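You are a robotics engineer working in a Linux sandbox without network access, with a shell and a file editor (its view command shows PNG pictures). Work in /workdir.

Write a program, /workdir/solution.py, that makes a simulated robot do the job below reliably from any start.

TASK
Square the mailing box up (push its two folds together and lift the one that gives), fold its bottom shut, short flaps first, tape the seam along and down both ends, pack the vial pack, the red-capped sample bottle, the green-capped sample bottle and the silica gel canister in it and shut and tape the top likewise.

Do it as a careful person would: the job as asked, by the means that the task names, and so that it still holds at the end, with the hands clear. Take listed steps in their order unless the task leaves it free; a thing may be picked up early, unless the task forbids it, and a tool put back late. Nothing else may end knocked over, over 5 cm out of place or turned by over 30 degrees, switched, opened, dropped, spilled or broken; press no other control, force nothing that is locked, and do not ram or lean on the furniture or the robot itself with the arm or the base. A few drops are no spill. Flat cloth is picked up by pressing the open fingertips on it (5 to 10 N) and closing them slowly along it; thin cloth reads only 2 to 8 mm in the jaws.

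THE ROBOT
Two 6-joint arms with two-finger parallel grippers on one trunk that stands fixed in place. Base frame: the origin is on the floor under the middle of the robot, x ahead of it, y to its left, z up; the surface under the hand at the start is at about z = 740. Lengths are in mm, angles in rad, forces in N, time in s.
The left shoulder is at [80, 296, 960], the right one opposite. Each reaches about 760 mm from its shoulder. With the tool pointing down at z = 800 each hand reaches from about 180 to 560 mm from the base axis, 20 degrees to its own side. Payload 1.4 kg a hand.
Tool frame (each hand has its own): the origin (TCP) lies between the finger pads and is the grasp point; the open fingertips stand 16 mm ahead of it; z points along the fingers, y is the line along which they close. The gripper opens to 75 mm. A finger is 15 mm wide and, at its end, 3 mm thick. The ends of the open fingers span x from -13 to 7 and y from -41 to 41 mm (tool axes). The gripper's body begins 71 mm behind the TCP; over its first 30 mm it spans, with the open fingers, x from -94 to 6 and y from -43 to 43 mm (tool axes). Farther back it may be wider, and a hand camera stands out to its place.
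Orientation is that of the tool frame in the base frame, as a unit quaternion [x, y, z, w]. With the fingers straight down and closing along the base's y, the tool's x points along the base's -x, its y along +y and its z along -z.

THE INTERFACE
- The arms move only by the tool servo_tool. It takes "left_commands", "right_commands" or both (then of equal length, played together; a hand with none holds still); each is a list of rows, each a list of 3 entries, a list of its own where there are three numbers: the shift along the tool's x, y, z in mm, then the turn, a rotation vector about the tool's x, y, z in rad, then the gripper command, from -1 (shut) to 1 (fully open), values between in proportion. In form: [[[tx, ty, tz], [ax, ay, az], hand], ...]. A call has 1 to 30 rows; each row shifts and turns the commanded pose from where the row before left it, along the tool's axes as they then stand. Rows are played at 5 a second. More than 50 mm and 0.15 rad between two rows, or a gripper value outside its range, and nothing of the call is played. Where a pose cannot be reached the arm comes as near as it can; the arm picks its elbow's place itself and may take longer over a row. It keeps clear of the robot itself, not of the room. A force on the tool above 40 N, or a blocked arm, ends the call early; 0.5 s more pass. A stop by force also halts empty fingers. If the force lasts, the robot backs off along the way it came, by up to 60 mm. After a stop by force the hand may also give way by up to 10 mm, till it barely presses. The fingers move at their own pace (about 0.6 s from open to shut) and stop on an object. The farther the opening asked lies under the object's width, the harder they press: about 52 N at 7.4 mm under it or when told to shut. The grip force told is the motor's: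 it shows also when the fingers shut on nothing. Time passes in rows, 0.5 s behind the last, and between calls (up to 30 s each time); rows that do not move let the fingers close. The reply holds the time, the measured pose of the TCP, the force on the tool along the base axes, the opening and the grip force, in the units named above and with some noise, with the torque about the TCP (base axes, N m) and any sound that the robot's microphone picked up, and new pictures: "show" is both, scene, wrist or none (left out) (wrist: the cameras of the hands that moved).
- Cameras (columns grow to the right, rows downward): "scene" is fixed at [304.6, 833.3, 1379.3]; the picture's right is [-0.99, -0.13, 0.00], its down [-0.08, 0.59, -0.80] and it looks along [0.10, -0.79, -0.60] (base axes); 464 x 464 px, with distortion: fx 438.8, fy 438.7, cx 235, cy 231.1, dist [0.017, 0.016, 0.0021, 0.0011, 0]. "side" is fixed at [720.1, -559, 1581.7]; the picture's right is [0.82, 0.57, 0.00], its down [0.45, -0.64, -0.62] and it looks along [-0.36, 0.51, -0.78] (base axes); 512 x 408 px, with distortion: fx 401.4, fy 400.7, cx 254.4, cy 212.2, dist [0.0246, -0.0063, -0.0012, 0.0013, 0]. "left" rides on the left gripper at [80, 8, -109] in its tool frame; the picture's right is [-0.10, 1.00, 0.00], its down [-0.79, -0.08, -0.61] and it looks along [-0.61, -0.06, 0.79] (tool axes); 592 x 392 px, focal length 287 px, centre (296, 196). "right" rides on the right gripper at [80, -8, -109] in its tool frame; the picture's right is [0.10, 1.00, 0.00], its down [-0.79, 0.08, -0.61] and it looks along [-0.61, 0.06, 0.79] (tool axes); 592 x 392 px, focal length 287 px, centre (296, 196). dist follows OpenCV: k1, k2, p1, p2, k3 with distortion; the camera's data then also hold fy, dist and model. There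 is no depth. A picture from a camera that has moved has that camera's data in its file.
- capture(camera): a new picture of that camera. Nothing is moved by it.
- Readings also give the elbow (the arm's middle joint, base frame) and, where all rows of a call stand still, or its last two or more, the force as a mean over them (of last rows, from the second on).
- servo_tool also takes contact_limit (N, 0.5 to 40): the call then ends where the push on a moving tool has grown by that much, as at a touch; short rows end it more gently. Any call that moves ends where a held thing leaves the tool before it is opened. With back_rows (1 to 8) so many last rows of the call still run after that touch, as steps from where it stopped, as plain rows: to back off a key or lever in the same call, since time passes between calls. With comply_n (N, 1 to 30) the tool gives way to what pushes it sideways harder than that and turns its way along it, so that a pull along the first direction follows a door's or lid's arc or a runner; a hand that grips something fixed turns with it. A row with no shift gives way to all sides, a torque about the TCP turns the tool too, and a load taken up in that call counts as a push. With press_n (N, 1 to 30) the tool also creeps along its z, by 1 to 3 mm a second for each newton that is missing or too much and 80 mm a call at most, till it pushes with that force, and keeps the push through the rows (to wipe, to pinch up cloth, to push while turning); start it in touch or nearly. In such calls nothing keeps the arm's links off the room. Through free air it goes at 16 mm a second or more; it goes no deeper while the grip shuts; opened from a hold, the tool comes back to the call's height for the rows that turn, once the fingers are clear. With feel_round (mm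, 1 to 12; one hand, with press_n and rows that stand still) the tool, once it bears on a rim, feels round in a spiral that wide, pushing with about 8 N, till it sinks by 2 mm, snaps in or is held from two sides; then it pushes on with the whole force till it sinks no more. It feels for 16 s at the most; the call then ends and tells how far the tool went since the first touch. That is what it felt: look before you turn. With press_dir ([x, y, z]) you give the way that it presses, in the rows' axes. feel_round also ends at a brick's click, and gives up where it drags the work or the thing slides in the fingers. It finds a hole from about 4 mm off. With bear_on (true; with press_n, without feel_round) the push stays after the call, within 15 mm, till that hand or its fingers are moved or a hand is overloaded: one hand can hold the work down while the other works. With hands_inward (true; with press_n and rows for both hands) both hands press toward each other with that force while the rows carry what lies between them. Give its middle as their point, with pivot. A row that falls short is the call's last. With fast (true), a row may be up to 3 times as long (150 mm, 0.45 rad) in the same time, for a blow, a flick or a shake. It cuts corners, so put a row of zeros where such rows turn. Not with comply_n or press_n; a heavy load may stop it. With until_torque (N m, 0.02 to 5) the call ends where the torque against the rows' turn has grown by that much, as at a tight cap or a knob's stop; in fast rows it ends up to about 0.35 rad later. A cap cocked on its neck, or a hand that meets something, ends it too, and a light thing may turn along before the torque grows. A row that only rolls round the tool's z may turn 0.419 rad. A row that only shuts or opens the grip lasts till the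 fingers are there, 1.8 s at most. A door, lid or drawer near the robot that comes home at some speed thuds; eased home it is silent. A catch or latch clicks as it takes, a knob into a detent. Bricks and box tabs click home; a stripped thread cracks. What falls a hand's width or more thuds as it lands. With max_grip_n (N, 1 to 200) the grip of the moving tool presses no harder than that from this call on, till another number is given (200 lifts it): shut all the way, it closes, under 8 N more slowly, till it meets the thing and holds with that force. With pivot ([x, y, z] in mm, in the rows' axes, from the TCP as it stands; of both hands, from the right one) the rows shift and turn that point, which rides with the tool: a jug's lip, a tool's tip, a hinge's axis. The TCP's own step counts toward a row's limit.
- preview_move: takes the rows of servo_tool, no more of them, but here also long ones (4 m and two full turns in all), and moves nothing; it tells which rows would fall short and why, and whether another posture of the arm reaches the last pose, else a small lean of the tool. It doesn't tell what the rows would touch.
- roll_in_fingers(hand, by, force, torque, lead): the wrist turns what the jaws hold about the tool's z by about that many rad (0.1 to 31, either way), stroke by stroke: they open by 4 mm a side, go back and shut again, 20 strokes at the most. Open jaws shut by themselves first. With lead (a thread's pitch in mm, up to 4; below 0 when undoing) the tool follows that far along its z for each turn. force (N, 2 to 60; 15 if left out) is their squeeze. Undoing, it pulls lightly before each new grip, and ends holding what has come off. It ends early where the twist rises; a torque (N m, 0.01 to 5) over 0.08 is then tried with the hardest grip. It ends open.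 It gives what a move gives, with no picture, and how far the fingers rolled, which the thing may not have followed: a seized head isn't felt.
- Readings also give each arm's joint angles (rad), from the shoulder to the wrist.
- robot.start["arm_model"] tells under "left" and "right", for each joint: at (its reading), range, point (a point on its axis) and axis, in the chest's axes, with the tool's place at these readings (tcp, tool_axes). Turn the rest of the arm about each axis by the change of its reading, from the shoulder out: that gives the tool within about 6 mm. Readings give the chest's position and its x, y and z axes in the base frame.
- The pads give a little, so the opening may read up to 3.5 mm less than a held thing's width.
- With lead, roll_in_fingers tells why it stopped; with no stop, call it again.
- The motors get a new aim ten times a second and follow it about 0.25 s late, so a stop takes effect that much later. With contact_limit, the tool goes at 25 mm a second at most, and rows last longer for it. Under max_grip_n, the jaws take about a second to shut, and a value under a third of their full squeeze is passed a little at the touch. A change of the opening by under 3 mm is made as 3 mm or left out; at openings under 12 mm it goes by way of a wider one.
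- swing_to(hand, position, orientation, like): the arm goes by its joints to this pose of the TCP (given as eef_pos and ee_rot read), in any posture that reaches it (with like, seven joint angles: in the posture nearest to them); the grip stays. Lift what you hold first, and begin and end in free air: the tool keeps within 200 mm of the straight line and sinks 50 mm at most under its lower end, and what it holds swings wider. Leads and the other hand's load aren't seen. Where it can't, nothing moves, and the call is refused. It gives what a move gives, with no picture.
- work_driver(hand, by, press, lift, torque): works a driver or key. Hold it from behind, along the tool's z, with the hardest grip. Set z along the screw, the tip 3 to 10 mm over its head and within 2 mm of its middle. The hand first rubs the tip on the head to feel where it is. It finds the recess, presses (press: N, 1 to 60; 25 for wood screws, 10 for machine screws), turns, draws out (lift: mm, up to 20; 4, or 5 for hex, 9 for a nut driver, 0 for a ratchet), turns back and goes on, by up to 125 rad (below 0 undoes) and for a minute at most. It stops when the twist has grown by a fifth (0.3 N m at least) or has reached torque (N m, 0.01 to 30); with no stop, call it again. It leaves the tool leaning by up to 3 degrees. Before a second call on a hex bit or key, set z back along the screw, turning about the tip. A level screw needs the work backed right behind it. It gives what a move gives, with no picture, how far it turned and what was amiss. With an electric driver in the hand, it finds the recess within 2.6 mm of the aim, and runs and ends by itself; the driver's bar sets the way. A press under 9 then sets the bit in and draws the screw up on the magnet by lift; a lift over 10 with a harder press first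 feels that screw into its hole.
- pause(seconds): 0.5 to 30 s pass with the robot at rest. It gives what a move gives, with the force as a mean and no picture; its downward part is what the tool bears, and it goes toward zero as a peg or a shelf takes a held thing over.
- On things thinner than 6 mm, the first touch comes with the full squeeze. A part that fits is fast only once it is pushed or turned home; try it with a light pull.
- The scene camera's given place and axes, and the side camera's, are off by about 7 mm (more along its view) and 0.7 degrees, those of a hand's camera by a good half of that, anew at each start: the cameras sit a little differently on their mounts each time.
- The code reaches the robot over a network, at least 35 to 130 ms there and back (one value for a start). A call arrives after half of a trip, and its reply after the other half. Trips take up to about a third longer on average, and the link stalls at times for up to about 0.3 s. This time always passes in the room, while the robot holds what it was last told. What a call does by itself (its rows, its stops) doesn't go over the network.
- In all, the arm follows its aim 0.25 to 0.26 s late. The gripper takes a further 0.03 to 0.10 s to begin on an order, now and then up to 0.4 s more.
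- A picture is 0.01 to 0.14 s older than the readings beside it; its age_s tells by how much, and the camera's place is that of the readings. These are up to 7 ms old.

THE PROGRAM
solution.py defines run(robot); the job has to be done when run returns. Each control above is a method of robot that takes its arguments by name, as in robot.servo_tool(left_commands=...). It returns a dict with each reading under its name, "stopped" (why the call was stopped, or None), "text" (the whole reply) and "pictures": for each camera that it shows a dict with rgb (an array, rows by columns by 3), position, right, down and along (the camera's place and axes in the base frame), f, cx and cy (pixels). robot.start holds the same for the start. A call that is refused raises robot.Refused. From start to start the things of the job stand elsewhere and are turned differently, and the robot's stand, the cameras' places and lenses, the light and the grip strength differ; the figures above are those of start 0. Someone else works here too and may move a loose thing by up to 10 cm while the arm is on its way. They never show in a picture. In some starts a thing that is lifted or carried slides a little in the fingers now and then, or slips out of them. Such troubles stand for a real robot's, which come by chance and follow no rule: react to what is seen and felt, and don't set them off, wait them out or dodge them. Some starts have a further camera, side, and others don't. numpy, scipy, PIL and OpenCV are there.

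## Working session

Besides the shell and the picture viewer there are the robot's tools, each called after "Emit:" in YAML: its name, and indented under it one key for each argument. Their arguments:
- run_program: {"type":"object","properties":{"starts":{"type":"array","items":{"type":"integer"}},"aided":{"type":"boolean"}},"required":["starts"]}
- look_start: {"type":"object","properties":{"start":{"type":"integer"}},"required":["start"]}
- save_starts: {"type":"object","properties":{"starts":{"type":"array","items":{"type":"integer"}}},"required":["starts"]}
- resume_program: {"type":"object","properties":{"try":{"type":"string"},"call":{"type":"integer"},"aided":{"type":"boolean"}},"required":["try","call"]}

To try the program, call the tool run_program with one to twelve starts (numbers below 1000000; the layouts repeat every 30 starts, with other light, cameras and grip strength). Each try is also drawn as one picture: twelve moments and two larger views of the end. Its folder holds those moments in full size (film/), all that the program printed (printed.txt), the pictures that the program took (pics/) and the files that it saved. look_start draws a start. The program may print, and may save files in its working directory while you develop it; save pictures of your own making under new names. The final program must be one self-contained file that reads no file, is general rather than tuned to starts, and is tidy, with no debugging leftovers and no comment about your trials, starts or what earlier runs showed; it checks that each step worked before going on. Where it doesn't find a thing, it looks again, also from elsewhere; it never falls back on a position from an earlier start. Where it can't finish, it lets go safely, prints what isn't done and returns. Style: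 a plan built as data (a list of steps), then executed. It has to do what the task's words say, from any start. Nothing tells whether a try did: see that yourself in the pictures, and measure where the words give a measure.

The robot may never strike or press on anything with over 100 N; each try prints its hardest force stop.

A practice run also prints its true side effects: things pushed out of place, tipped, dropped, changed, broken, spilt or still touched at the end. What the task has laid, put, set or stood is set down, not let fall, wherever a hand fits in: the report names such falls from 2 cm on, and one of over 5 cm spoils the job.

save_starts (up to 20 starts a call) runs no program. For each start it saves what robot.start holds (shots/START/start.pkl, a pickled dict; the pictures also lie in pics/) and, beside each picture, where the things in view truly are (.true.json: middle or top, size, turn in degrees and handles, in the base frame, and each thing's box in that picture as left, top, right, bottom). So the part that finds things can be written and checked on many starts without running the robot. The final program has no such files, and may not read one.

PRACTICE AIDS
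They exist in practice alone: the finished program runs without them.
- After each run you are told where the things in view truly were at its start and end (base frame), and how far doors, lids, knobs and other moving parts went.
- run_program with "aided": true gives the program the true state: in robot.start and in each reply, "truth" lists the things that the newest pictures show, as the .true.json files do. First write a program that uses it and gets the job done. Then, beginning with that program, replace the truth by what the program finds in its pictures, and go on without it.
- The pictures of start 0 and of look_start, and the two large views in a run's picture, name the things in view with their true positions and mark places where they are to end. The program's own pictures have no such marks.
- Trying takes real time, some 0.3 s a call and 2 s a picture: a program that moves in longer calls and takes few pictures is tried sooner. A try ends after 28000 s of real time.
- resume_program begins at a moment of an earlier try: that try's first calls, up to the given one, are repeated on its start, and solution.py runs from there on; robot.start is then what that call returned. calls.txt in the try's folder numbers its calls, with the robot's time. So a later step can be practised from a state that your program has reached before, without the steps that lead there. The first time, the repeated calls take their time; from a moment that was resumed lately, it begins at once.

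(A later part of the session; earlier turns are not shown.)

```bash
cd /workdir && ls && wc -l src/*.py && cat bd
```

```text
__pycache__
bd
col.py
dev.txt
exp
kin.py
lg
lib.py
lib_old.py
mk
mont.py
pic
pics
runs
shots
solution.py
src
start0
tmp
vis.py
  121 src/a_geom.py
  101 src/b_arm.py
  175 src/c_rig.py
  307 src/d_vision.py
  111 src/dev.py
  107 src/e_things.py
  101 src/f_job.py
  209 src/g_arrange.py
  151 src/h_box.py
  113 src/i_flaps.py
  212 src/j_tape.py
   40 src/k_pack.py
   45 src/z_plan.py
 1793 total
#!/usr/bin/env python3
"""bd [final] [run=N[:start] from=namepart|end[#k]] [as=step] [upto=namepart] [x=file only=fn]"""
import sys,glob,pickle,base64,py_compile
A=dict(a.split('=',1) if '=' in a else (a,1) for a in sys.argv[1:])
s=''.join(open(f).read() for f in sorted(glob.glob('/workdir/src/?_*.py')))
if 'final' not in A:
    s+=open('/workdir/src/dev.py').read()
    if 'x' in A: s+=open(A['x']).read()
    if 'only' in A: s+=f"\nONLY={A['only']!r}\n"
    if 'upto' in A: s+=f"\nUPTO={A['upto']!r}\n"
    if 'run' in A:
        r,*st=A['run'].split(':'); d=glob.glob(f"/workdir/runs/{int(r):03d}_"+(f"start{st[0]}" if st else "*"))[0]; L=pickle.load(open(d+'/log.pkl','rb')); f,*k=A['from'].split('#')
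        n,name,st,tr=L['snap'][-1] if f=='end' else [x for x in L['snap'] if x[1] and f in x[1]][int(k[0]) if k else 0]
        name=A.get('as',name)
        print('resume',d.split('/')[-1],n,name,'|',open(d+'/calls.txt').read().split('\n')[n-1][:80])
        s+=f"\nRESUME={base64.b64encode(pickle.dumps((name,st,tr)))!r}\nBASE={n}\n"
open('/workdir/solution.py','w').write(s); py_compile.compile('/workdir/solution.py',doraise=True)
```

```bash
cd /workdir && cat src/a_geom.py src/b_arm.py src/c_rig.py
```

```text
"""Set up a mailing box, tape its bottom, pack four things into it, and shut and tape its top.

Lengths are in mm, forces in N and angles in degrees; joint angles alone are in rad. Poses are 4 x 4 matrices.
"""
from collections import namedtuple
from dataclasses import dataclass, field, replace

import cv2
import numpy as np
from scipy.spatial.transform import Rotation

TABLE = 740.0
HANDS = ("left", "right")
SIDE = {"left": 1, "right": -1}
X, Y, Z = np.eye(3)


class Trouble(Exception):
    """A step did not work."""


# ---------------------------------------------------------------- geometry

def vec(*values):
    return np.array(values, float)


def sin(angle):
    return np.sin(np.radians(angle))


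def cos(angle):
    return np.cos(np.radians(angle))


def norm(v):
    return float(np.linalg.norm(v))


def unit(v):
    return v / norm(v)


def cross(a, b):
    return vec(a[1] * b[2] - a[2] * b[1], a[2] * b[0] - a[0] * b[2], a[0] * b[1] - a[1] * b[0])


def heading(angle):
    return vec(cos(angle), sin(angle), 0)


def azimuth(v):
    return float(np.degrees(np.arctan2(v[1], v[0])))


def wrap(angle, period=360):
    return (angle + period / 2) % period - period / 2


def level(p, z=0.0):
    return vec(p[0], p[1], z)


def turn(axis, angle=1.0):
    """Rotation matrix for the rotation vector axis * angle."""
    size = norm(axis) * angle
    if abs(size) < 1e-9:
        return np.eye(3)
    x, y, z = unit(axis)
    k = np.array([[0, -z, y], [z, 0, -x], [-y, x, 0]])
    return np.eye(3) + sin(size) * k + (1 - cos(size)) * k @ k


def rotvec(rotation):
    return np.degrees(Rotation.from_matrix(rotation).as_rotvec())


def axes(z, x):
    """Rotation whose z axis is z and whose x axis lies as near to x as it can."""
    z = unit(z)
    x = unit(x - z * (x @ z))
    return np.array([x, cross(z, x), z]).T


def pose(place, rotation=np.eye(3)):
    result = np.eye(4)
    result[:3, :3], result[:3, 3] = rotation, place
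    return result


def inverse(frame):
    return pose(-frame[:3, :3].T @ frame[:3, 3], frame[:3, :3].T)


def carry(frame, points):
    return points @ frame[:3, :3].T + frame[:3, 3]


def nudge(twist):
    return pose(twist[:3], turn(twist[3:]))


def gap_between(a, b):
    """The shift and the turn, along a's axes, that lead from pose a to pose b."""
    step = inverse(a) @ b
    return np.r_[step[:3, 3], rotvec(step[:3, :3])]


def shifted(frame, shift):
    return pose(frame[:3, 3] + shift, frame[:3, :3])


def blend(a, b, part):
    return a @ nudge(gap_between(a, b) * part)


def beads(a, b, radius, count):
    """A row of balls (x, y, z, radius) from a to b."""
    return np.c_[np.linspace(a, b, count), np.full(count, radius)]


# ---------------------------------------------------------------- one arm

class Arm:
    """Kinematics of an arm, and the errors that lie between its readings and its true pose."""
    LOW = np.radians([-148, -88, 2, -88, -88, -118])
    HIGH = np.radians([148, 118, 175, 88, 88, 118])
    STIFFNESS = vec(80, 80, 80, 10, 10, 10)
    UPPER, FORE, BEND = 264.0, np.hypot(245, 60), np.arctan2(60, 245)

    def __init__(self, hand):
        self.base = vec(60, 300 * SIDE[hand], 959.8)
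        self.errors = np.zeros(12)

    def chain(self, q):
        """The tool's pose, a point on each joint's axis, and those axes."""
        out = vec(np.cos(q[0]), np.sin(q[0]), 0)
        across = cross(Z, out)

        def way(pitch):
            return out * np.cos(pitch) - Z * np.sin(pitch)

        shoulder = self.base + 20 * out
        elbow = shoulder + self.UPPER * way(q[1] - np.pi / 2)
        slope = q[1] + q[2] - np.pi / 2
        joint = elbow + self.FORE * way(slope - self.BEND)
        ahead, under = way(slope + q[3]), way(slope + q[3] + np.pi / 2)
        wrist = joint + 74 * ahead
        z = ahead * np.cos(q[4]) + across * np.sin(q[4])
        x = under * np.cos(q[5]) + cross(z, under) * np.sin(q[5])
        tool = pose(wrist + 166.3 * z + 44 * x, np.array([x, cross(z, x), z]).T)
        return (tool, np.array([self.base, shoulder, elbow, joint, wrist, wrist]),
                np.array([Z, across, across, across, -under, z]))

    def tool(self, q):
        return self.chain(q)[0]

    def solve(self, tool):
        """Joint angles for a pose, and by how far it lies within reach."""
        x, z = tool[:3, 0], tool[:3, 2]
        wrist = tool[:3, 3] - 166.3 * z - 44 * x - self.base
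        swing = np.arctan2(wrist[1], wrist[0])
        out = vec(np.cos(swing), np.sin(swing), 0)
        pitch = np.arctan2(-z[2], z @ out)
        under = -out * np.sin(pitch) - Z * np.cos(pitch)
        far, high = wrist @ out - 20 - 74 * np.cos(pitch), wrist[2] + 74 * np.sin(pitch)
        span, a, b = np.hypot(far, high), self.UPPER, self.FORE
        lift = np.arctan2(far, high) - np.arccos(np.clip((a * a + span * span - b * b) / (2 * a * span), -1, 1))
        bend = np.arccos(np.clip((span * span - a * a - b * b) / (2 * a * b), -1, 1)) + self.BEND
        yaw = np.arcsin(np.clip(z @ cross(Z, out), -1, 1))
        roll = np.arctan2(cross(under, x) @ z, under @ x)
        return vec(swing, lift, bend, pitch - lift - bend + np.pi / 2, yaw, roll), a + b - span

    def slack(self, tool):
        q, spare = self.solve(tool)
        return np.r_[np.degrees(np.minimum(q - self.LOW, self.HIGH - q)), spare]

    def reachable(self, tool, least=2.5):
        """The nearest pose that keeps a little way from the joints' ends."""
        weights = vec(1, 1, 1, 1.15, 1.15, 1.15)
        for _ in range(25):
            slack = self.slack(tool)
            worst = int(np.argmin(slack))
            if slack[worst] >= least - 0.05:
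                break
            slope = vec(*[self.slack(tool @ nudge(e * weights * 0.01))[worst] - slack[worst] for e in np.eye(6)]) / 0.01
            step = slope * (least - slack[worst]) / (slope @ slope + 1e-6)
            tool = tool @ nudge(step * weights * min(1, 15 / (norm(step) + 1e-9)))
        return tool

    def footing(self, errors):
        return pose(self.base) @ nudge(errors[6:12]) @ pose(-self.base)

    def true_pose(self, reading, errors=None):
        errors = self.errors if errors is None else errors
        q = self.solve(reading)[0]
        return self.footing(errors) @ self.tool(q + np.radians(errors[:6])) @ inverse(self.tool(q)) @ reading

    def order(self, tool, force=np.zeros(3), at=None, torque=np.zeros(3)):
        """The pose to command so that the tool truly stands at `tool` while it exerts that force and torque."""
        tool = inverse(self.footing(self.errors)) @ tool
        q = self.solve(tool)[0]
        plain, points, joint_axes = self.chain(q)
        lever = (tool[:3, 3] if at is None else at) - points
        load = np.cross(joint_axes, lever) @ force / 1000 + joint_axes @ torque
        return self.tool(q + load / self.STIFFNESS - np.radians(self.errors[:6])) @ inverse(plain) @ tool

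    def balls(self, tool, width):
        """Balls that cover the arm and its hand."""
        q = self.solve(tool)[0]
        _, shoulder, elbow, joint, wrist, _ = self.chain(q)[1]
        parts = [beads(shoulder, elbow, 55, 7), beads(elbow, joint, 70, 6), beads(joint, wrist, 52, 3),
                 beads(wrist, carry(tool, vec(-44, 0, -110)), 48, 3),
                 beads(carry(tool, vec(0, 0, -125)), carry(tool, vec(80, 0, -109)), 24, 4)]
        for side in (-1, 1):
            y = side * (width / 2 + 5)
            for a, b, radius in ((vec(-3, y, 8), vec(-10, y, -70), 14), (vec(-15, y, -5), vec(-75, y, -70), 18),
                                 (vec(-75, 30 * side, -88), vec(-10, 30 * side, -88), 30)):
                parts.append(beads(carry(tool, a), carry(tool, b), radius, 5))
        return np.vstack(parts)


# ---------------------------------------------------------------- both arms

NONE = np.zeros(3)
DOWN = np.diag([-1.0, 1.0, -1.0])
SHUT, OPEN = -1.0, 1.0
Goal = namedtuple("Goal", "tool grip force at torque", defaults=(None, NONE, None, NONE))
Goal.__doc__ = "A true pose of the tool, its grip (None: as it is), and the force that it is to exert at a point."


def opening(width):
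    return float(np.clip(width / 37.5 - 1, SHUT, OPEN))


def touching(point, rotation, tip, grip=None, force=NONE):
    """The goal that has the hand's point `tip` at `point`, and pushes there."""
    return Goal(pose(point - rotation @ tip, rotation), grip, force, point)


def gazing(hand, eye, target, roll=0.0):
    """The goal that has the hand's camera at `eye` and the target in the part of its picture that is free."""
    back = level(vec(60, 300 * SIDE[hand], 0) - eye)
    rotation = axes(target - eye, back + 0.3 * norm(back) * Z) @ turn(Z, roll) @ turn(Y, 17)
    return touching(eye, rotation, vec(80, 8 * SIDE[hand], -109))


class Rig:
    """Moves the arms to true poses, and keeps what the robot last told."""

    def __init__(self, robot):
        self.robot, self.reply, self.heard = robot, robot.start, []
        self.arms = {hand: Arm(hand) for hand in HANDS}
        self.eyes = Eyes(self.arms)
        self.pictures = dict(robot.start["pictures"])
        self.fixed = [name for name in ("scene", "side") if name in self.pictures]
        self.mounts = {hand: inverse(self.reading(hand)) @ camera_pose(self.pictures[hand]) for hand in HANDS}
        self.aim = {hand: self.reading(hand) for hand in HANDS}
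        self.grip = {hand: opening(self.width(hand)) for hand in HANDS}
        self.adrift, self.held = set(), np.zeros((0, 4))

    def call(self, control, **arguments):
        try:
            reply = getattr(self.robot, control)(**arguments)
        except self.robot.Refused as reason:
            raise Trouble(f"the robot refused a move ({reason})") from None
        if "left_eef_pos" in reply:
            self.reply = reply
        self.heard += [line for line in reply["text"].split("\n") if line.startswith("heard")]
        return reply

    def reading(self, hand):
        return pose(self.reply[hand + "_eef_pos"], Rotation.from_quat(self.reply[hand + "_ee_rot"]).as_matrix())

    def tool(self, hand):
        return self.arms[hand].true_pose(self.reading(hand))

    def point(self, hand, tip=NONE):
        return carry(self.tool(hand), tip)

    def width(self, hand):
        return self.reply[hand + "_width"]

    def outlook(self, name):
        """The camera's last picture, placed where the camera stands now: it tells what a new one would cover."""
        balls = np.vstack([self.arms[hand].balls(self.tool(hand), self.width(hand)) for hand in HANDS if hand != name] + [self.load()])
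        view = View(name, self.pictures[name], self.reading(name) if name in HANDS else None, balls)
        if name in HANDS:
            view.frame = view.given = view.reading @ self.mounts[name]
            view.hide_gripper(self.width(name))
        view.frame = self.eyes.camera(view)
        return view

    def view(self, name):
        self.pictures[name] = self.call("capture", camera=name)["pictures"][name]
        if name in HANDS:
            self.mounts[name] = inverse(self.reading(name)) @ camera_pose(self.pictures[name])
        return self.outlook(name)

    def load(self):
        """Balls that cover what the right hand holds."""
        return np.c_[carry(self.tool("right"), self.held[:, :3]), self.held[:, 3]]

    def within_reach(self, hand, tool, least=5):
        """The pose, leant outward about the grasp point as far as the arm needs."""
        axis = unit(cross(level(tool[:3, 3] - self.arms[hand].base), Z))
        poses = [pose(tool[:3, 3], turn(axis, lean) @ tool[:3, :3]) for lean in range(0, 61, 2)]
        return max(poses, key=lambda p: min(self.slack(hand, Goal(p)), least))

    def slack(self, hand, goal):
        return self.arms[hand].slack(self.order(hand, goal)).min()

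    def order(self, hand, goal):
        return self.arms[hand].order(goal.tool, goal.force, goal.at, goal.torque)

    def rows(self, starts, ends, pace, swing):
        """Commanded poses, one dict for each row, that lead the hands straight from starts to ends."""
        gaps = [gap_between(starts[hand], ends[hand]) for hand in ends]
        count = int(max(max(norm(gap[:3]) / pace, norm(gap[3:]) / swing) for gap in gaps) + 0.999) or 1
        for count in count * 2 ** np.arange(4):
            rows = [{hand: self.arms[hand].reachable(blend(starts[hand], ends[hand], (i + 1) / count)) for hand in ends}
                    for i in range(count)]
            gaps = np.array([gap_between(a[hand], b[hand]) for a, b in zip([starts] + rows, rows) for hand in ends])
            if np.linalg.norm(gaps[:, :3], axis=1).max() < 49.5 and np.linalg.norm(gaps[:, 3:], axis=1).max() < 8.5:
                return rows
        raise Trouble("a path leaves the arm's reach")

    def play(self, paths, pace, swing, hold, **options):
        """paths: for each hand a list of (commanded pose, grip). Returns why the robot stopped early, if it did."""
        now, grips, table = {hand: self.aim[hand] for hand in paths}, dict(self.grip), []
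        for i in range(max(map(len, paths.values()))):
            stage = {hand: path[min(i, len(path) - 1)] for hand, path in paths.items()}
            grips = {hand: grips[hand] if grip is None else grip for hand, (_, grip) in stage.items()}
            table += [(row, grips) for row in self.rows(now, {hand: s[0] for hand, s in stage.items()}, pace, swing)]
            now = table[-1][0]
        table += table[-1:] * hold
        for first in range(0, len(table), 30):
            commands = {hand + "_commands": [] for hand in paths}
            for row, grips in table[first:first + 30]:
                for hand in paths:
                    step = gap_between(self.aim[hand], row[hand])
                    commands[hand + "_commands"].append([step[:3].tolist(), np.radians(step[3:]).tolist(), float(grips[hand])])
                    self.aim[hand], self.grip[hand] = row[hand], grips[hand]
            try:
                reply = self.call("servo_tool", **commands, **options)
            except Trouble:
                self.lose_aim()
                raise
            if reply["stopped"] or "out of reach" in reply["text"]:
                self.lose_aim()
                return reply["stopped"] or "out of reach"
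        return None

    def lose_aim(self):
        self.aim, self.adrift = {hand: self.reading(hand) for hand in HANDS}, set(HANDS)

    def move(self, pace=25, swing=7, hold=0, options=None, **goals):
        """Leads each named hand straight through its goal or list of goals."""
        paths = {hand: [(self.order(hand, goal), goal.grip) for goal in ([path] if isinstance(path, Goal) else path)]
                 for hand, path in goals.items()}
        stopped = self.play(paths, pace, swing, hold, **options or {})
        if stopped:
            raise Trouble(f"a move was cut short ({stopped})")

    def travel(self, pace=40, **goals):
        """Takes each named hand through free air to its goal, turning all joints evenly."""
        paths = {}
        for hand, goal in goals.items():
            arm = self.arms[hand]
            end = arm.reachable(self.order(hand, goal))
            first, last = arm.solve(self.aim[hand])[0], arm.solve(end)[0]
            paths[hand] = [(arm.tool(q), goal.grip) for q in np.linspace(first, last, 7)[1:-1]] + [(end, goal.grip)]
        stopped = self.play(paths, pace, 8.2, 0)
        if stopped:
            raise Trouble(f"a move was cut short ({stopped})")
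        for hand in self.adrift & set(goals):
            aim = self.aim[hand]
            self.call("swing_to", hand=hand, position=aim[:3, 3].tolist(), like=list(self.reply[hand + "_joint angles"]),
                      orientation=Rotation.from_matrix(aim[:3, :3]).as_quat().tolist())
            self.adrift.discard(hand)

    def settle(self, tolerance=2.0, **goals):
        """Moves to the goals in free air and takes out what the joints' friction and sag leave."""
        self.move(pace=15, hold=1, **goals)
        for _ in range(2):
            misses = {hand: gap_between(self.tool(hand), goal.tool) for hand, goal in goals.items()}
            if all(norm(miss[:3]) < tolerance for miss in misses.values()):
                break
            self.play({hand: [(self.aim[hand] @ nudge(np.clip(miss * 0.85, -10, 10)), None)] for hand, miss in misses.items()}, 10, 4, 1)

    def set_grip(self, hand, grip, **options):
        self.play({hand: [(self.aim[hand], grip)]}, 25, 7, 2, **options)

    def pause(self, seconds):
        self.call("pause", seconds=seconds)
```

```bash
cd /workdir && cat src/d_vision.py src/e_things.py
```

```text
# ---------------------------------------------------------------- the box's shape

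CARD = 3.5
LONG, SHORT = 240.0, 170.0
WALL_HEIGHTS = vec(101, 94, 101, 94)
FLAP, SLOT = 86.0, 7.0
CUBE = np.array([(a, b, c) for a in (-1, 1) for b in (-1, 1) for c in (-1, 1)], float)


@dataclass(frozen=True)
class Box:
    """Frame in the middle of the tube: x along the long walls, z along the tube.

    The sides count from the long wall at -y through +x. flaps[0] are at -z, flaps[1] at +z; 0 is open, 90 is shut.
    """
    frame: np.ndarray
    shear: float = 90.0
    flaps: np.ndarray = field(default_factory=lambda: np.zeros((2, 4)))

    def changed(self, by):
        """Shifted and turned along the base's axes (6 numbers), sheared (1) and with its flaps moved (8)."""
        frame = pose(self.frame[:3, 3] + by[:3], turn(by[3:6]) @ self.frame[:3, :3])
        return Box(frame, self.shear + by[6], self.flaps + by[7:].reshape(2, 4))

    @property
    def middle(self):
        return carry(self.frame, vec(SHORT / 2 * cos(self.shear), SHORT / 2 * (sin(self.shear) - 1), 0))

    def corners(self):
        """The eight corners of each of the four walls and the eight flaps."""
        lean = SHORT * heading(self.shear)
        start = vec(-LONG / 2, -SHORT / 2, 0) + np.array([0 * X, LONG * X, LONG * X + lean, lean])
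        run = np.roll(start, -1, 0) - start
        length = np.linalg.norm(run, axis=1)[:, None]
        along = run / length
        out = np.c_[along[:, 1], -along[:, 0], np.zeros(4)]
        middle, rise = start + run / 2 + out * CARD / 2, WALL_HEIGHTS[:, None] / 2 * Z
        centres, halves = [middle], [(run / 2, out * CARD / 2, rise)]
        for end, angles in zip((-1, 1), self.flaps[:, :, None]):
            way = end * Z * cos(angles) - out * sin(angles)
            face = out * cos(angles) + end * Z * sin(angles)
            centres.append(middle + end * rise + way * FLAP / 2)
            halves.append((along * (length - SLOT) / 2, face * CARD / 2, way * FLAP / 2))
        halves = np.concatenate([np.stack(h, 1) for h in halves])
        return carry(self.frame, np.concatenate(centres)[:, None] + CUBE @ halves)


# ---------------------------------------------------------------- pictures

def camera_pose(picture):
    return pose(picture["position"], axes(vec(*picture["along"]), vec(*picture["right"])))


class View:
    """One picture. `reading` is the pose read for the hand that carries the camera, if one does."""

    def __init__(self, name, picture, reading, balls):
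        self.name, self.reading, self.balls, self.rgb = name, reading, balls, picture["rgb"]
        self.focal = vec(picture["f"], picture.get("fy") or picture["f"])
        self.centre = vec(picture["cx"], picture["cy"])
        self.dist = np.zeros(5) if picture.get("dist") is None else np.array(picture["dist"], float)
        self.given = self.frame = camera_pose(picture)
        self.masks = None
        self.size = vec(*self.rgb.shape[1::-1])
        self.colour = cv2.GaussianBlur(self.rgb.astype(np.float32), (0, 0), 0.7)
        red, green, blue = np.moveaxis(self.colour + 6, 2, 0)
        self.warmth = red - blue
        warm = (red > 1.3 * blue) & (red > green) | (red > 258) & (blue < 220)
        self.tan = (warm & (red < 2.1 * green) & (green > 1.08 * blue)).astype(np.float32)
        self.free = np.ones(self.rgb.shape[:2], np.float32)

    def tape(self):
        red, green, blue = np.moveaxis(self.colour + 6, 2, 0)
        return ((red > 1.7 * blue) & (green > blue) & (red > 1.1 * green)).astype(np.float32)

    def hide_gripper(self, width):
        finger = np.array([(7, -2, 18), (-14, -2, 18), (7, 6, 18), (-14, 6, 18),
                           (7, -2, -71), (-96, -2, -71), (7, 30, -71), (-96, 30, -71)], float)
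        parts = [(finger + Y * width / 2) * vec(1, side, 1) for side in (-1, 1)]
        for part in parts + [vec(-44, 0, -100) + CUBE * vec(54, 55, 34)]:
            pixels = self.project(carry(self.reading, part))
            cv2.fillConvexPoly(self.free, cv2.convexHull(pixels.astype(np.int32)), 0)
        self.free = cv2.erode(self.free, np.ones((21, 21), np.uint8))

    def project(self, points, frame=None):
        frame = self.frame if frame is None else frame
        local = (points - frame[:3, 3]) @ frame[:3, :3]
        flat = np.clip(local[..., :2] / np.maximum(local[..., 2:], 1), -6, 6)
        x, y = flat[..., 0], flat[..., 1]
        k1, k2, p1, p2, k3 = self.dist
        r = np.minimum(x * x + y * y, 1.5)
        bent = np.stack([x * k + 2 * p1 * x * y + p2 * (r + 2 * x * x), y * k + p1 * (r + 2 * y * y) + 2 * p2 * x * y], -1)
        return bent * self.focal + self.centre - 0.5

    @staticmethod
    def sample(image, pixels):
        pixels = pixels.astype(np.float32)
        values = cv2.remap(image, np.atleast_2d(pixels[..., 0]), np.atleast_2d(pixels[..., 1]), cv2.INTER_LINEAR)
        return values.reshape(pixels.shape[:-1] + image.shape[2:])

    def sees(self, points):
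        """Which of the points lie in the picture and are not behind an arm."""
        pixels = self.project(points)
        seen = (self.sample(self.free, pixels) > 0.99) & (pixels > 4).all(-1) & (pixels < self.size - 5).all(-1)
        rays = points - self.frame[:3, 3]
        reach = np.linalg.norm(rays, axis=-1, keepdims=True)
        centres = self.balls[:, :3] - self.frame[:3, 3]
        depth = rays / reach @ centres.T
        near = (centres ** 2).sum(1) - depth ** 2 < self.balls[:, 3] ** 2
        return seen & ~(near & (depth > 0) & (depth < reach + 40)).any(-1)

    def silhouette(self, corners):
        """The mask that convex solids cover, and each solid's outline as a ring of corner numbers."""
        mask, rings = np.zeros(self.rgb.shape[:2], np.uint8), []
        for solid in self.project(corners).astype(np.float32):
            ring = cv2.convexHull(solid, returnPoints=False)[:, 0]
            cv2.fillConvexPoly(mask, np.round(solid[ring] * 8).astype(np.int32), 1, shift=3)
            rings.append(ring)
        return mask, rings

    def rim(self, corners):
        """Points on the solids' common outline, as weights of all their corners; their normals; their edges."""
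        mask, rings = self.silhouette(corners)
        flat, count = corners.reshape(-1, 3), corners.shape[1]
        pixels = self.project(flat)
        mixes, normals, edges = [], [], []
        for solid, ring in enumerate(rings):
            ring = ring + solid * count
            for a, b in zip(ring, np.roll(ring, -1)):
                run = pixels[b] - pixels[a]
                if norm(run) < 10:
                    continue
                number = int(min(24, norm(run) / 4))
                mix = np.zeros((number, len(flat)))
                mix[:, b] = (np.arange(number) + 1) / (number + 1)
                mix[:, a] = 1 - mix[:, b]
                mixes.append(mix)
                normals += [vec(run[1], -run[0]) / norm(run)] * number
                edges += [len(mixes)] * number
        if not mixes:
            return np.zeros((0, len(flat))), np.zeros((0, 2)), np.zeros(0, int)
        mixes, normals, edges = np.vstack(mixes), np.array(normals), np.array(edges)
        outside = self.project(mixes @ flat)[:, None] + normals[:, None] * vec(2.2, 3.5, 5)[:, None]
        keep = (self.sample(mask.astype(np.float32), outside).max(1) < 0.3) & self.sees(mixes @ flat)
        return mixes[keep], normals[keep], edges[keep]

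    def find_edges(self, pixels, normals, reach):
        """How far along each normal the card ends; nan where it does not."""
        steps = np.arange(-reach - 3, reach + 4.0)
        line = pixels[:, None] + normals[:, None] * steps[:, None]
        warmth, tan, free = (self.sample(image, line) for image in (self.warmth, self.tan, self.free))
        drop = warmth[:, :-2] - warmth[:, 2:]
        before, peak, after = drop[:, 1:-3], drop[:, 2:-2], drop[:, 3:-1]
        inside = np.maximum(tan[:, :-6], tan[:, 1:-5]) > 0.5
        fits = (peak >= before) & (peak > after) & (peak > 6) & inside & (tan[:, 6:] < 0.5) & (free[:, 6:] > 0.99)
        score = fits * np.sqrt(np.abs(peak)) / (1 + (2 * steps[3:-3] / reach) ** 2)
        rows, best = np.arange(len(pixels)), score.argmax(1)
        a, b, c = before[rows, best], peak[rows, best], after[rows, best]
        return np.where(fits[rows, best], steps[3:-3][best] + (c - a) / (2 * (2 * b - a - c) + 1e-6), np.nan)


Fit = namedtuple("Fit", "box share counts doubt errors spread")
Fit.__doc__ = "The fitted box, the share of its outline that was found, each view's (found, visible) points, and the spreads."


class Eyes:
    """Fits the box's outline to pictures, and with it the errors of both arms and of all cameras."""
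    SLOTS = {"left": slice(0, 18), "right": slice(18, 36), "scene": slice(36, 42), "side": slice(42, 48)}
    ARM_SPREAD = [1.5, 2, 2, 2.5, 2.5, 1.5] + [8, 6, 5, 0.8, 0.8, 0.3] + [3, 3, 3, 0.35, 0.35, 0.35]
    CAMERA_SPREAD = [7, 7, 12, 0.7, 0.7, 0.7]
    WOBBLE = vec(0.6, 0.6, 0.6, 0.12, 0.12, 0.12)

    def __init__(self, arms):
        self.arms = arms
        self.errors = np.zeros(48)
        self.spread = np.diag(vec(*self.ARM_SPREAD * 2, *self.CAMERA_SPREAD * 2) ** 2)

    def camera(self, view, errors=None):
        """Where a view's camera truly stood."""
        own = self.errors[self.SLOTS[view.name]] if errors is None else errors
        if view.reading is None:
            return view.given @ nudge(own)
        return self.arms[view.name].true_pose(view.reading, own) @ inverse(view.reading) @ view.given @ nudge(own[12:])

    def sensitivity(self, view):
        own = self.errors[self.SLOTS[view.name]]
        base = self.camera(view, own)
        return np.array([gap_between(base, self.camera(view, own + e * 0.01)) for e in np.eye(len(own))]).T / 0.01

    def fit(self, views, box, loose, reaches=(24, 16, 10, 6, 4, 3)):
        free, known = np.flatnonzero(loose), len(self.errors)
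        first = known + len(free)
        prior = np.zeros((first + 6 * len(views),) * 2)
        prior[:known, :known] = np.linalg.inv(self.spread)
        prior[known:, known:] = np.diag(np.r_[loose[free], np.tile(self.WOBBLE, len(views))] ** -2.0)
        state, change = np.zeros(len(prior)), np.zeros(15)
        slopes = [self.sensitivity(view) for view in views]
        for reach in np.repeat(reaches, 2):
            corners = box.changed(change).corners()
            moved = [box.changed(change + e * 0.01).corners().reshape(-1, 3) for e in np.eye(15)[free]]
            normal, pull, counts = prior.copy(), -prior @ state, np.zeros((len(views), 2))
            for number, view in enumerate(views):
                slot, own = self.SLOTS[view.name], slice(first + 6 * number, first + 6 * number + 6)
                view.frame = self.camera(view, self.errors[slot] + state[slot]) @ nudge(state[own])
                mixes, normals, edges = view.rim(corners)
                if len(mixes) < 8:
                    continue
                points = mixes @ corners.reshape(-1, 3)
                pixels = view.project(points)
                offsets = view.find_edges(pixels, normals, reach)
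                weights = np.nan_to_num((1 + (offsets / (0.4 * reach)) ** 2) ** -2.0)
                counts[number] = (np.abs(offsets) < 2).sum(), len(offsets)
                weights /= (np.bincount(edges)[edges] / 2 + 2) * (0.15 * reach) ** 2
                others = [view.project(points, view.frame @ nudge(e * 0.01)) for e in np.eye(6)]
                others += [view.project(mixes @ c) for c in moved]
                rates = ((np.array(others) - pixels) * normals).sum(-1).T / 0.01
                rows = np.zeros((len(pixels), len(prior)))
                rows[:, own], rows[:, slot], rows[:, known:first] = rates[:, :6], rates[:, :6] @ slopes[number], rates[:, 6:]
                normal += rows.T @ (rows * weights[:, None])
                pull += rows.T @ (weights * np.nan_to_num(offsets))
            state += np.linalg.solve(normal, pull)
            change[free] = state[known:first]
        doubt, others = np.zeros(15), np.r_[:known, first:len(prior)]
        doubt[free] = np.sqrt(np.diag(np.linalg.inv(normal))[known:first])
        spread = np.linalg.inv(normal[np.ix_(others, others)])
        return Fit(box.changed(change), counts[:, 0].sum() / max(counts[:, 1].sum(), 40), counts, doubt,
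                   self.errors + state[:known], spread[:known, :known])

    def learn(self, fit):
        self.errors, self.spread = fit.errors, fit.spread
        for hand, arm in self.arms.items():
            arm.errors = self.errors[self.SLOTS[hand]][:12]


def looseness(shift=0.0, yaw=0.0, shear=0.0, lower=(0, 0, 0, 0), upper=(0, 0, 0, 0), tilt=0.0):
    """How far each of the box's 15 numbers may be from what is expected."""
    return vec(shift, shift, 3 * tilt, tilt, tilt, yaw, shear, *lower, *upper)


def flat_box(centre, angle):
    """The flat box with the given middle; `angle` points to the fold that gives."""
    along = heading(angle)
    return Box(pose(level(centre, TABLE + CARD + SHORT / 2) - along * SHORT / 2, axes(cross(along, Z), along)), 2.2)


def upright_box(centre, angle, flaps):
    """The box standing on its lower flaps, open or shut; `angle` is the azimuth of its length."""
    height = WALL_HEIGHTS[0] / 2 + (2 if flaps[0, 0] > 45 else FLAP)
    return Box(pose(level(centre, TABLE + height), turn(Z, angle)), 90.0, flaps)


class Chart:
    """A grid of 5 mm cells on the table, onto which pictures are laid."""
    CELL = 5.0
    XY = np.stack(np.meshgrid(np.arange(0, 900, CELL), np.arange(-800, 800, CELL), indexing="ij"), -1)

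    @classmethod
    def lay(cls, view, image, height):
        """The image's values on the cells at that height, and which of the cells the view sees."""
        points = np.dstack([cls.XY, np.full(cls.XY.shape[:2], height)])
        return view.sample(image, view.project(points)), view.sees(points[::2, ::2]).repeat(2, 0).repeat(2, 1)

    @classmethod
    def distance(cls, place):
        return np.linalg.norm(cls.XY - place[:2], axis=-1)


def spot_flat_box(views):
    """Roughly where the flat box lies: the tan patch that best matches its outline."""
    layers = [Chart.lay(view, view.tan, TABLE + 10) for view in views]
    evidence = sum((2 * tan - 1) * seen for tan, seen in layers) / np.maximum(sum(seen for _, seen in layers), 1)
    offsets = np.stack(np.meshgrid(*[np.arange(-280, 281, Chart.CELL)] * 2, indexing="ij"), -1)
    best = (0, None)
    for angle in range(-180, 0, 5):
        beyond = (np.abs(offsets @ turn(Z, angle)[:2, :2]) - vec(205, 136)).max(-1)
        scores = cv2.filter2D(evidence, -1, np.select([beyond < 0, beyond < 30], [1.0, -1.0]), borderType=cv2.BORDER_CONSTANT)
        cell = np.unravel_index(scores.argmax(), scores.shape)
        if scores[cell] > best[0]:
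            best = (scores[cell], flat_box(Chart.XY[cell], angle))
    if best[0] < 2000:
        raise Trouble("the flat box is not in sight")
    return best[1]


def flat_place(box):
    """The middle of the flat box, and the azimuth of the fold that gives."""
    return level(box.frame[:3, 3] + box.frame[:3, 0] * SHORT / 2, TABLE), azimuth(box.frame[:3, 0])


def right_way_round(views, box):
    """The slots between the upper flaps lie off the middle, away from the fold that gives."""
    centre, angle = flat_place(box)
    grid = np.stack(np.meshgrid(np.arange(-52, -17.0), np.r_[-125:-60:5, 65:130:5], [11.0], indexing="ij"), -1)[:, :, 0]

    def slot_darkness(way):
        points, darkness = carry(pose(centre, turn(Z, way)), grid), []
        for view in views:
            seen = view.sees(points).all(0)
            if seen.sum() > 5:
                profile = view.sample(view.colour[..., 0], view.project(points))[:, seen].mean(1)
                darkness.append(1 - profile.min() / np.median(profile))
        return np.mean(darkness or [0])

    return flat_box(centre, max((angle, angle + 180), key=slot_darkness))


# ---------------------------------------------------------------- the loose things

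def disc(*radii):
    return np.array([r * heading(a + r) for r in radii for a in range(0, 360, 20)])


def oblong(x0, x1, y0, y1):
    """Points round a rectangle."""
    xs, ys = np.linspace(x0, x1, 14), np.linspace(y0, y1, 5)
    return np.array([(x, y, 0) for x in xs for y in (y0, y1)] + [(x, y, 0) for x in (x0, x1) for y in ys])


@dataclass(frozen=True)
class Kind:
    """What a thing looks like from above: points on its top that have its colour, and points round it that have not."""
    name: str
    colour: str
    height: float
    radius: float
    inside: np.ndarray
    outside: np.ndarray
    period: float = 0.0


VIALS = Kind("vial pack", "white", 38, 19, np.vstack([oblong(-36, 36, -15, 18), oblong(-30, 30, -12, 2)]),
             np.vstack([oblong(-42, 42, -21, 24), oblong(-50, 50, -28, 31)]), 180)
RED = Kind("red-capped sample bottle", "red", 70, 13, disc(5, 11), disc(16, 22))
GREEN = Kind("green-capped sample bottle", "green", 70, 13, disc(5, 11), disc(16, 22))
CANISTER = Kind("silica gel canister", "white", 42, 22, disc(10, 20), disc(25, 33))
GUN = Kind("tape gun", "blue", 54, 37, np.vstack([disc(20, 34), oblong(-180, -72, -32, -17) - 8 * Z]),
           np.vstack([disc(41, 48), oblong(-200, -58, -39, -10) - 8 * Z]), 360)
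ITEMS = (VIALS, RED, GREEN, CANISTER)


def colours(view):
    """Masks of the colours that tell the things apart, judged against the table's own blue."""
    red, green, blue = np.moveaxis(view.colour + 6, 2, 0)
    cool = np.log(blue / red)
    laid, seen = Chart.lay(view, np.dstack([cool, green]), TABLE)
    laid = laid[seen & (laid[..., 0] > 0.12) & (Chart.distance(400 * X) < 550)]
    tint, light = np.median(laid, 0) if len(laid) > 20 else (0.35, 110)
    masks = {"red": (red > 1.4 * green) & (green < 1.22 * blue),
             "green": (green > 1.25 * red) & (green > 1.12 * blue),
             "white": (cool < 0.3 * tint) & (cool > -0.3) & (green > 0.9 * light) & (red < 1.2 * green) & (green < 1.15 * red),
             "blue": (cool > 1.2 * tint + 0.17) & (blue > green),
             "table": (cool > 0.5 * tint) & (cool < 1.25 * tint + 0.15) & (blue > green)}
    return {name: mask.astype(np.float32) for name, mask in masks.items()}


def match(kind, views, places):
    """How well the thing fits the pictures at each place (x, y, angle): 1 at best."""
    points = np.vstack([kind.inside, kind.outside])
    c, s = cos(places[:, 2:]), sin(places[:, 2:])
    world = np.stack([places[:, :1] + c * points[:, 0] - s * points[:, 1], places[:, 1:2] + s * points[:, 0] + c * points[:, 1],
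                      np.broadcast_to(points[:, 2] + TABLE + kind.height, (len(places), len(points)))], -1)
    total, count = np.zeros(world.shape[:2]), np.full(world.shape[:2], 1e-6)
    for view in views:
        middle = world[len(world) // 2].mean(0)
        if view.sees(middle + disc(0, 25)).mean() > 0.3:
            pixels, ray = view.project(world), view.frame[:3, 3] - middle
            weight = view.sample(view.free, pixels) * unit(ray)[2] ** 2 / norm(ray)
            total, count = total + weight * view.sample(view.masks[kind.colour], pixels), count + weight
    share = np.where(count > 1e-4, total / count, 0.5)
    return share[:, :len(kind.inside)].mean(1) - share[:, len(kind.inside):].mean(1)


def spot(kind, views, near=None, radius=140, taken=()):
    """The pose on the table of a thing that the views show, or None."""
    evidence, count = 0, 0.3
    for view in views:
        view.masks = view.masks or colours(view)
        mask, seen = Chart.lay(view, view.masks[kind.colour], TABLE + kind.height)
        evidence, count = evidence + mask * seen, count + seen
    offsets = np.hypot(*np.mgrid[-12:13, -12:13]) * Chart.CELL
    core, ring = offsets < kind.radius, (offsets > kind.radius + 6) & (offsets < kind.radius + 22)
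    scores = cv2.filter2D(evidence / count, -1, core / core.sum() - ring / ring.sum())
    if near is not None:
        scores[Chart.distance(near) > radius] = 0
    for place in taken:
        scores[Chart.distance(place) < 35] = 0
    best = (0.5, None)
    for _ in range(5):
        cell = np.unravel_index(scores.argmax(), scores.shape)
        if scores[cell] < 0.15:
            break
        place = vec(*Chart.XY[cell], 0)
        scores[Chart.distance(place) < 30] = 0
        for step, turns in ((4, np.arange(-kind.period / 2, kind.period / 2 + 1, 5)), (2, np.arange(-6, 7, 1.5)), (1, np.arange(-2, 2.1, 0.5))):
            shifts = np.arange(-3, 4) * step
            places = place + np.stack(np.meshgrid(shifts, shifts, turns if kind.period else [0]), -1).reshape(-1, 3)
            fits = match(kind, views, places)
            place = places[fits > fits.max() - 0.01].mean(0) if step < 4 else places[fits.argmax()]
        if fits.max() > best[0]:
            best = (fits.max(), pose(level(place, TABLE), turn(Z, place[2])))
    return best[1]


def bare_table(views):
    """The cells of the chart where the pictures show the table top."""
    votes, count = 0, 0
    for view in views:
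        view.masks = view.masks or colours(view)
        mask, seen = Chart.lay(view, view.masks["table"], TABLE)
        votes, count = votes + mask * seen, count + seen
    return cv2.medianBlur((votes > 0.34 * count + 0.1).astype(np.uint8), 5) > 0
```

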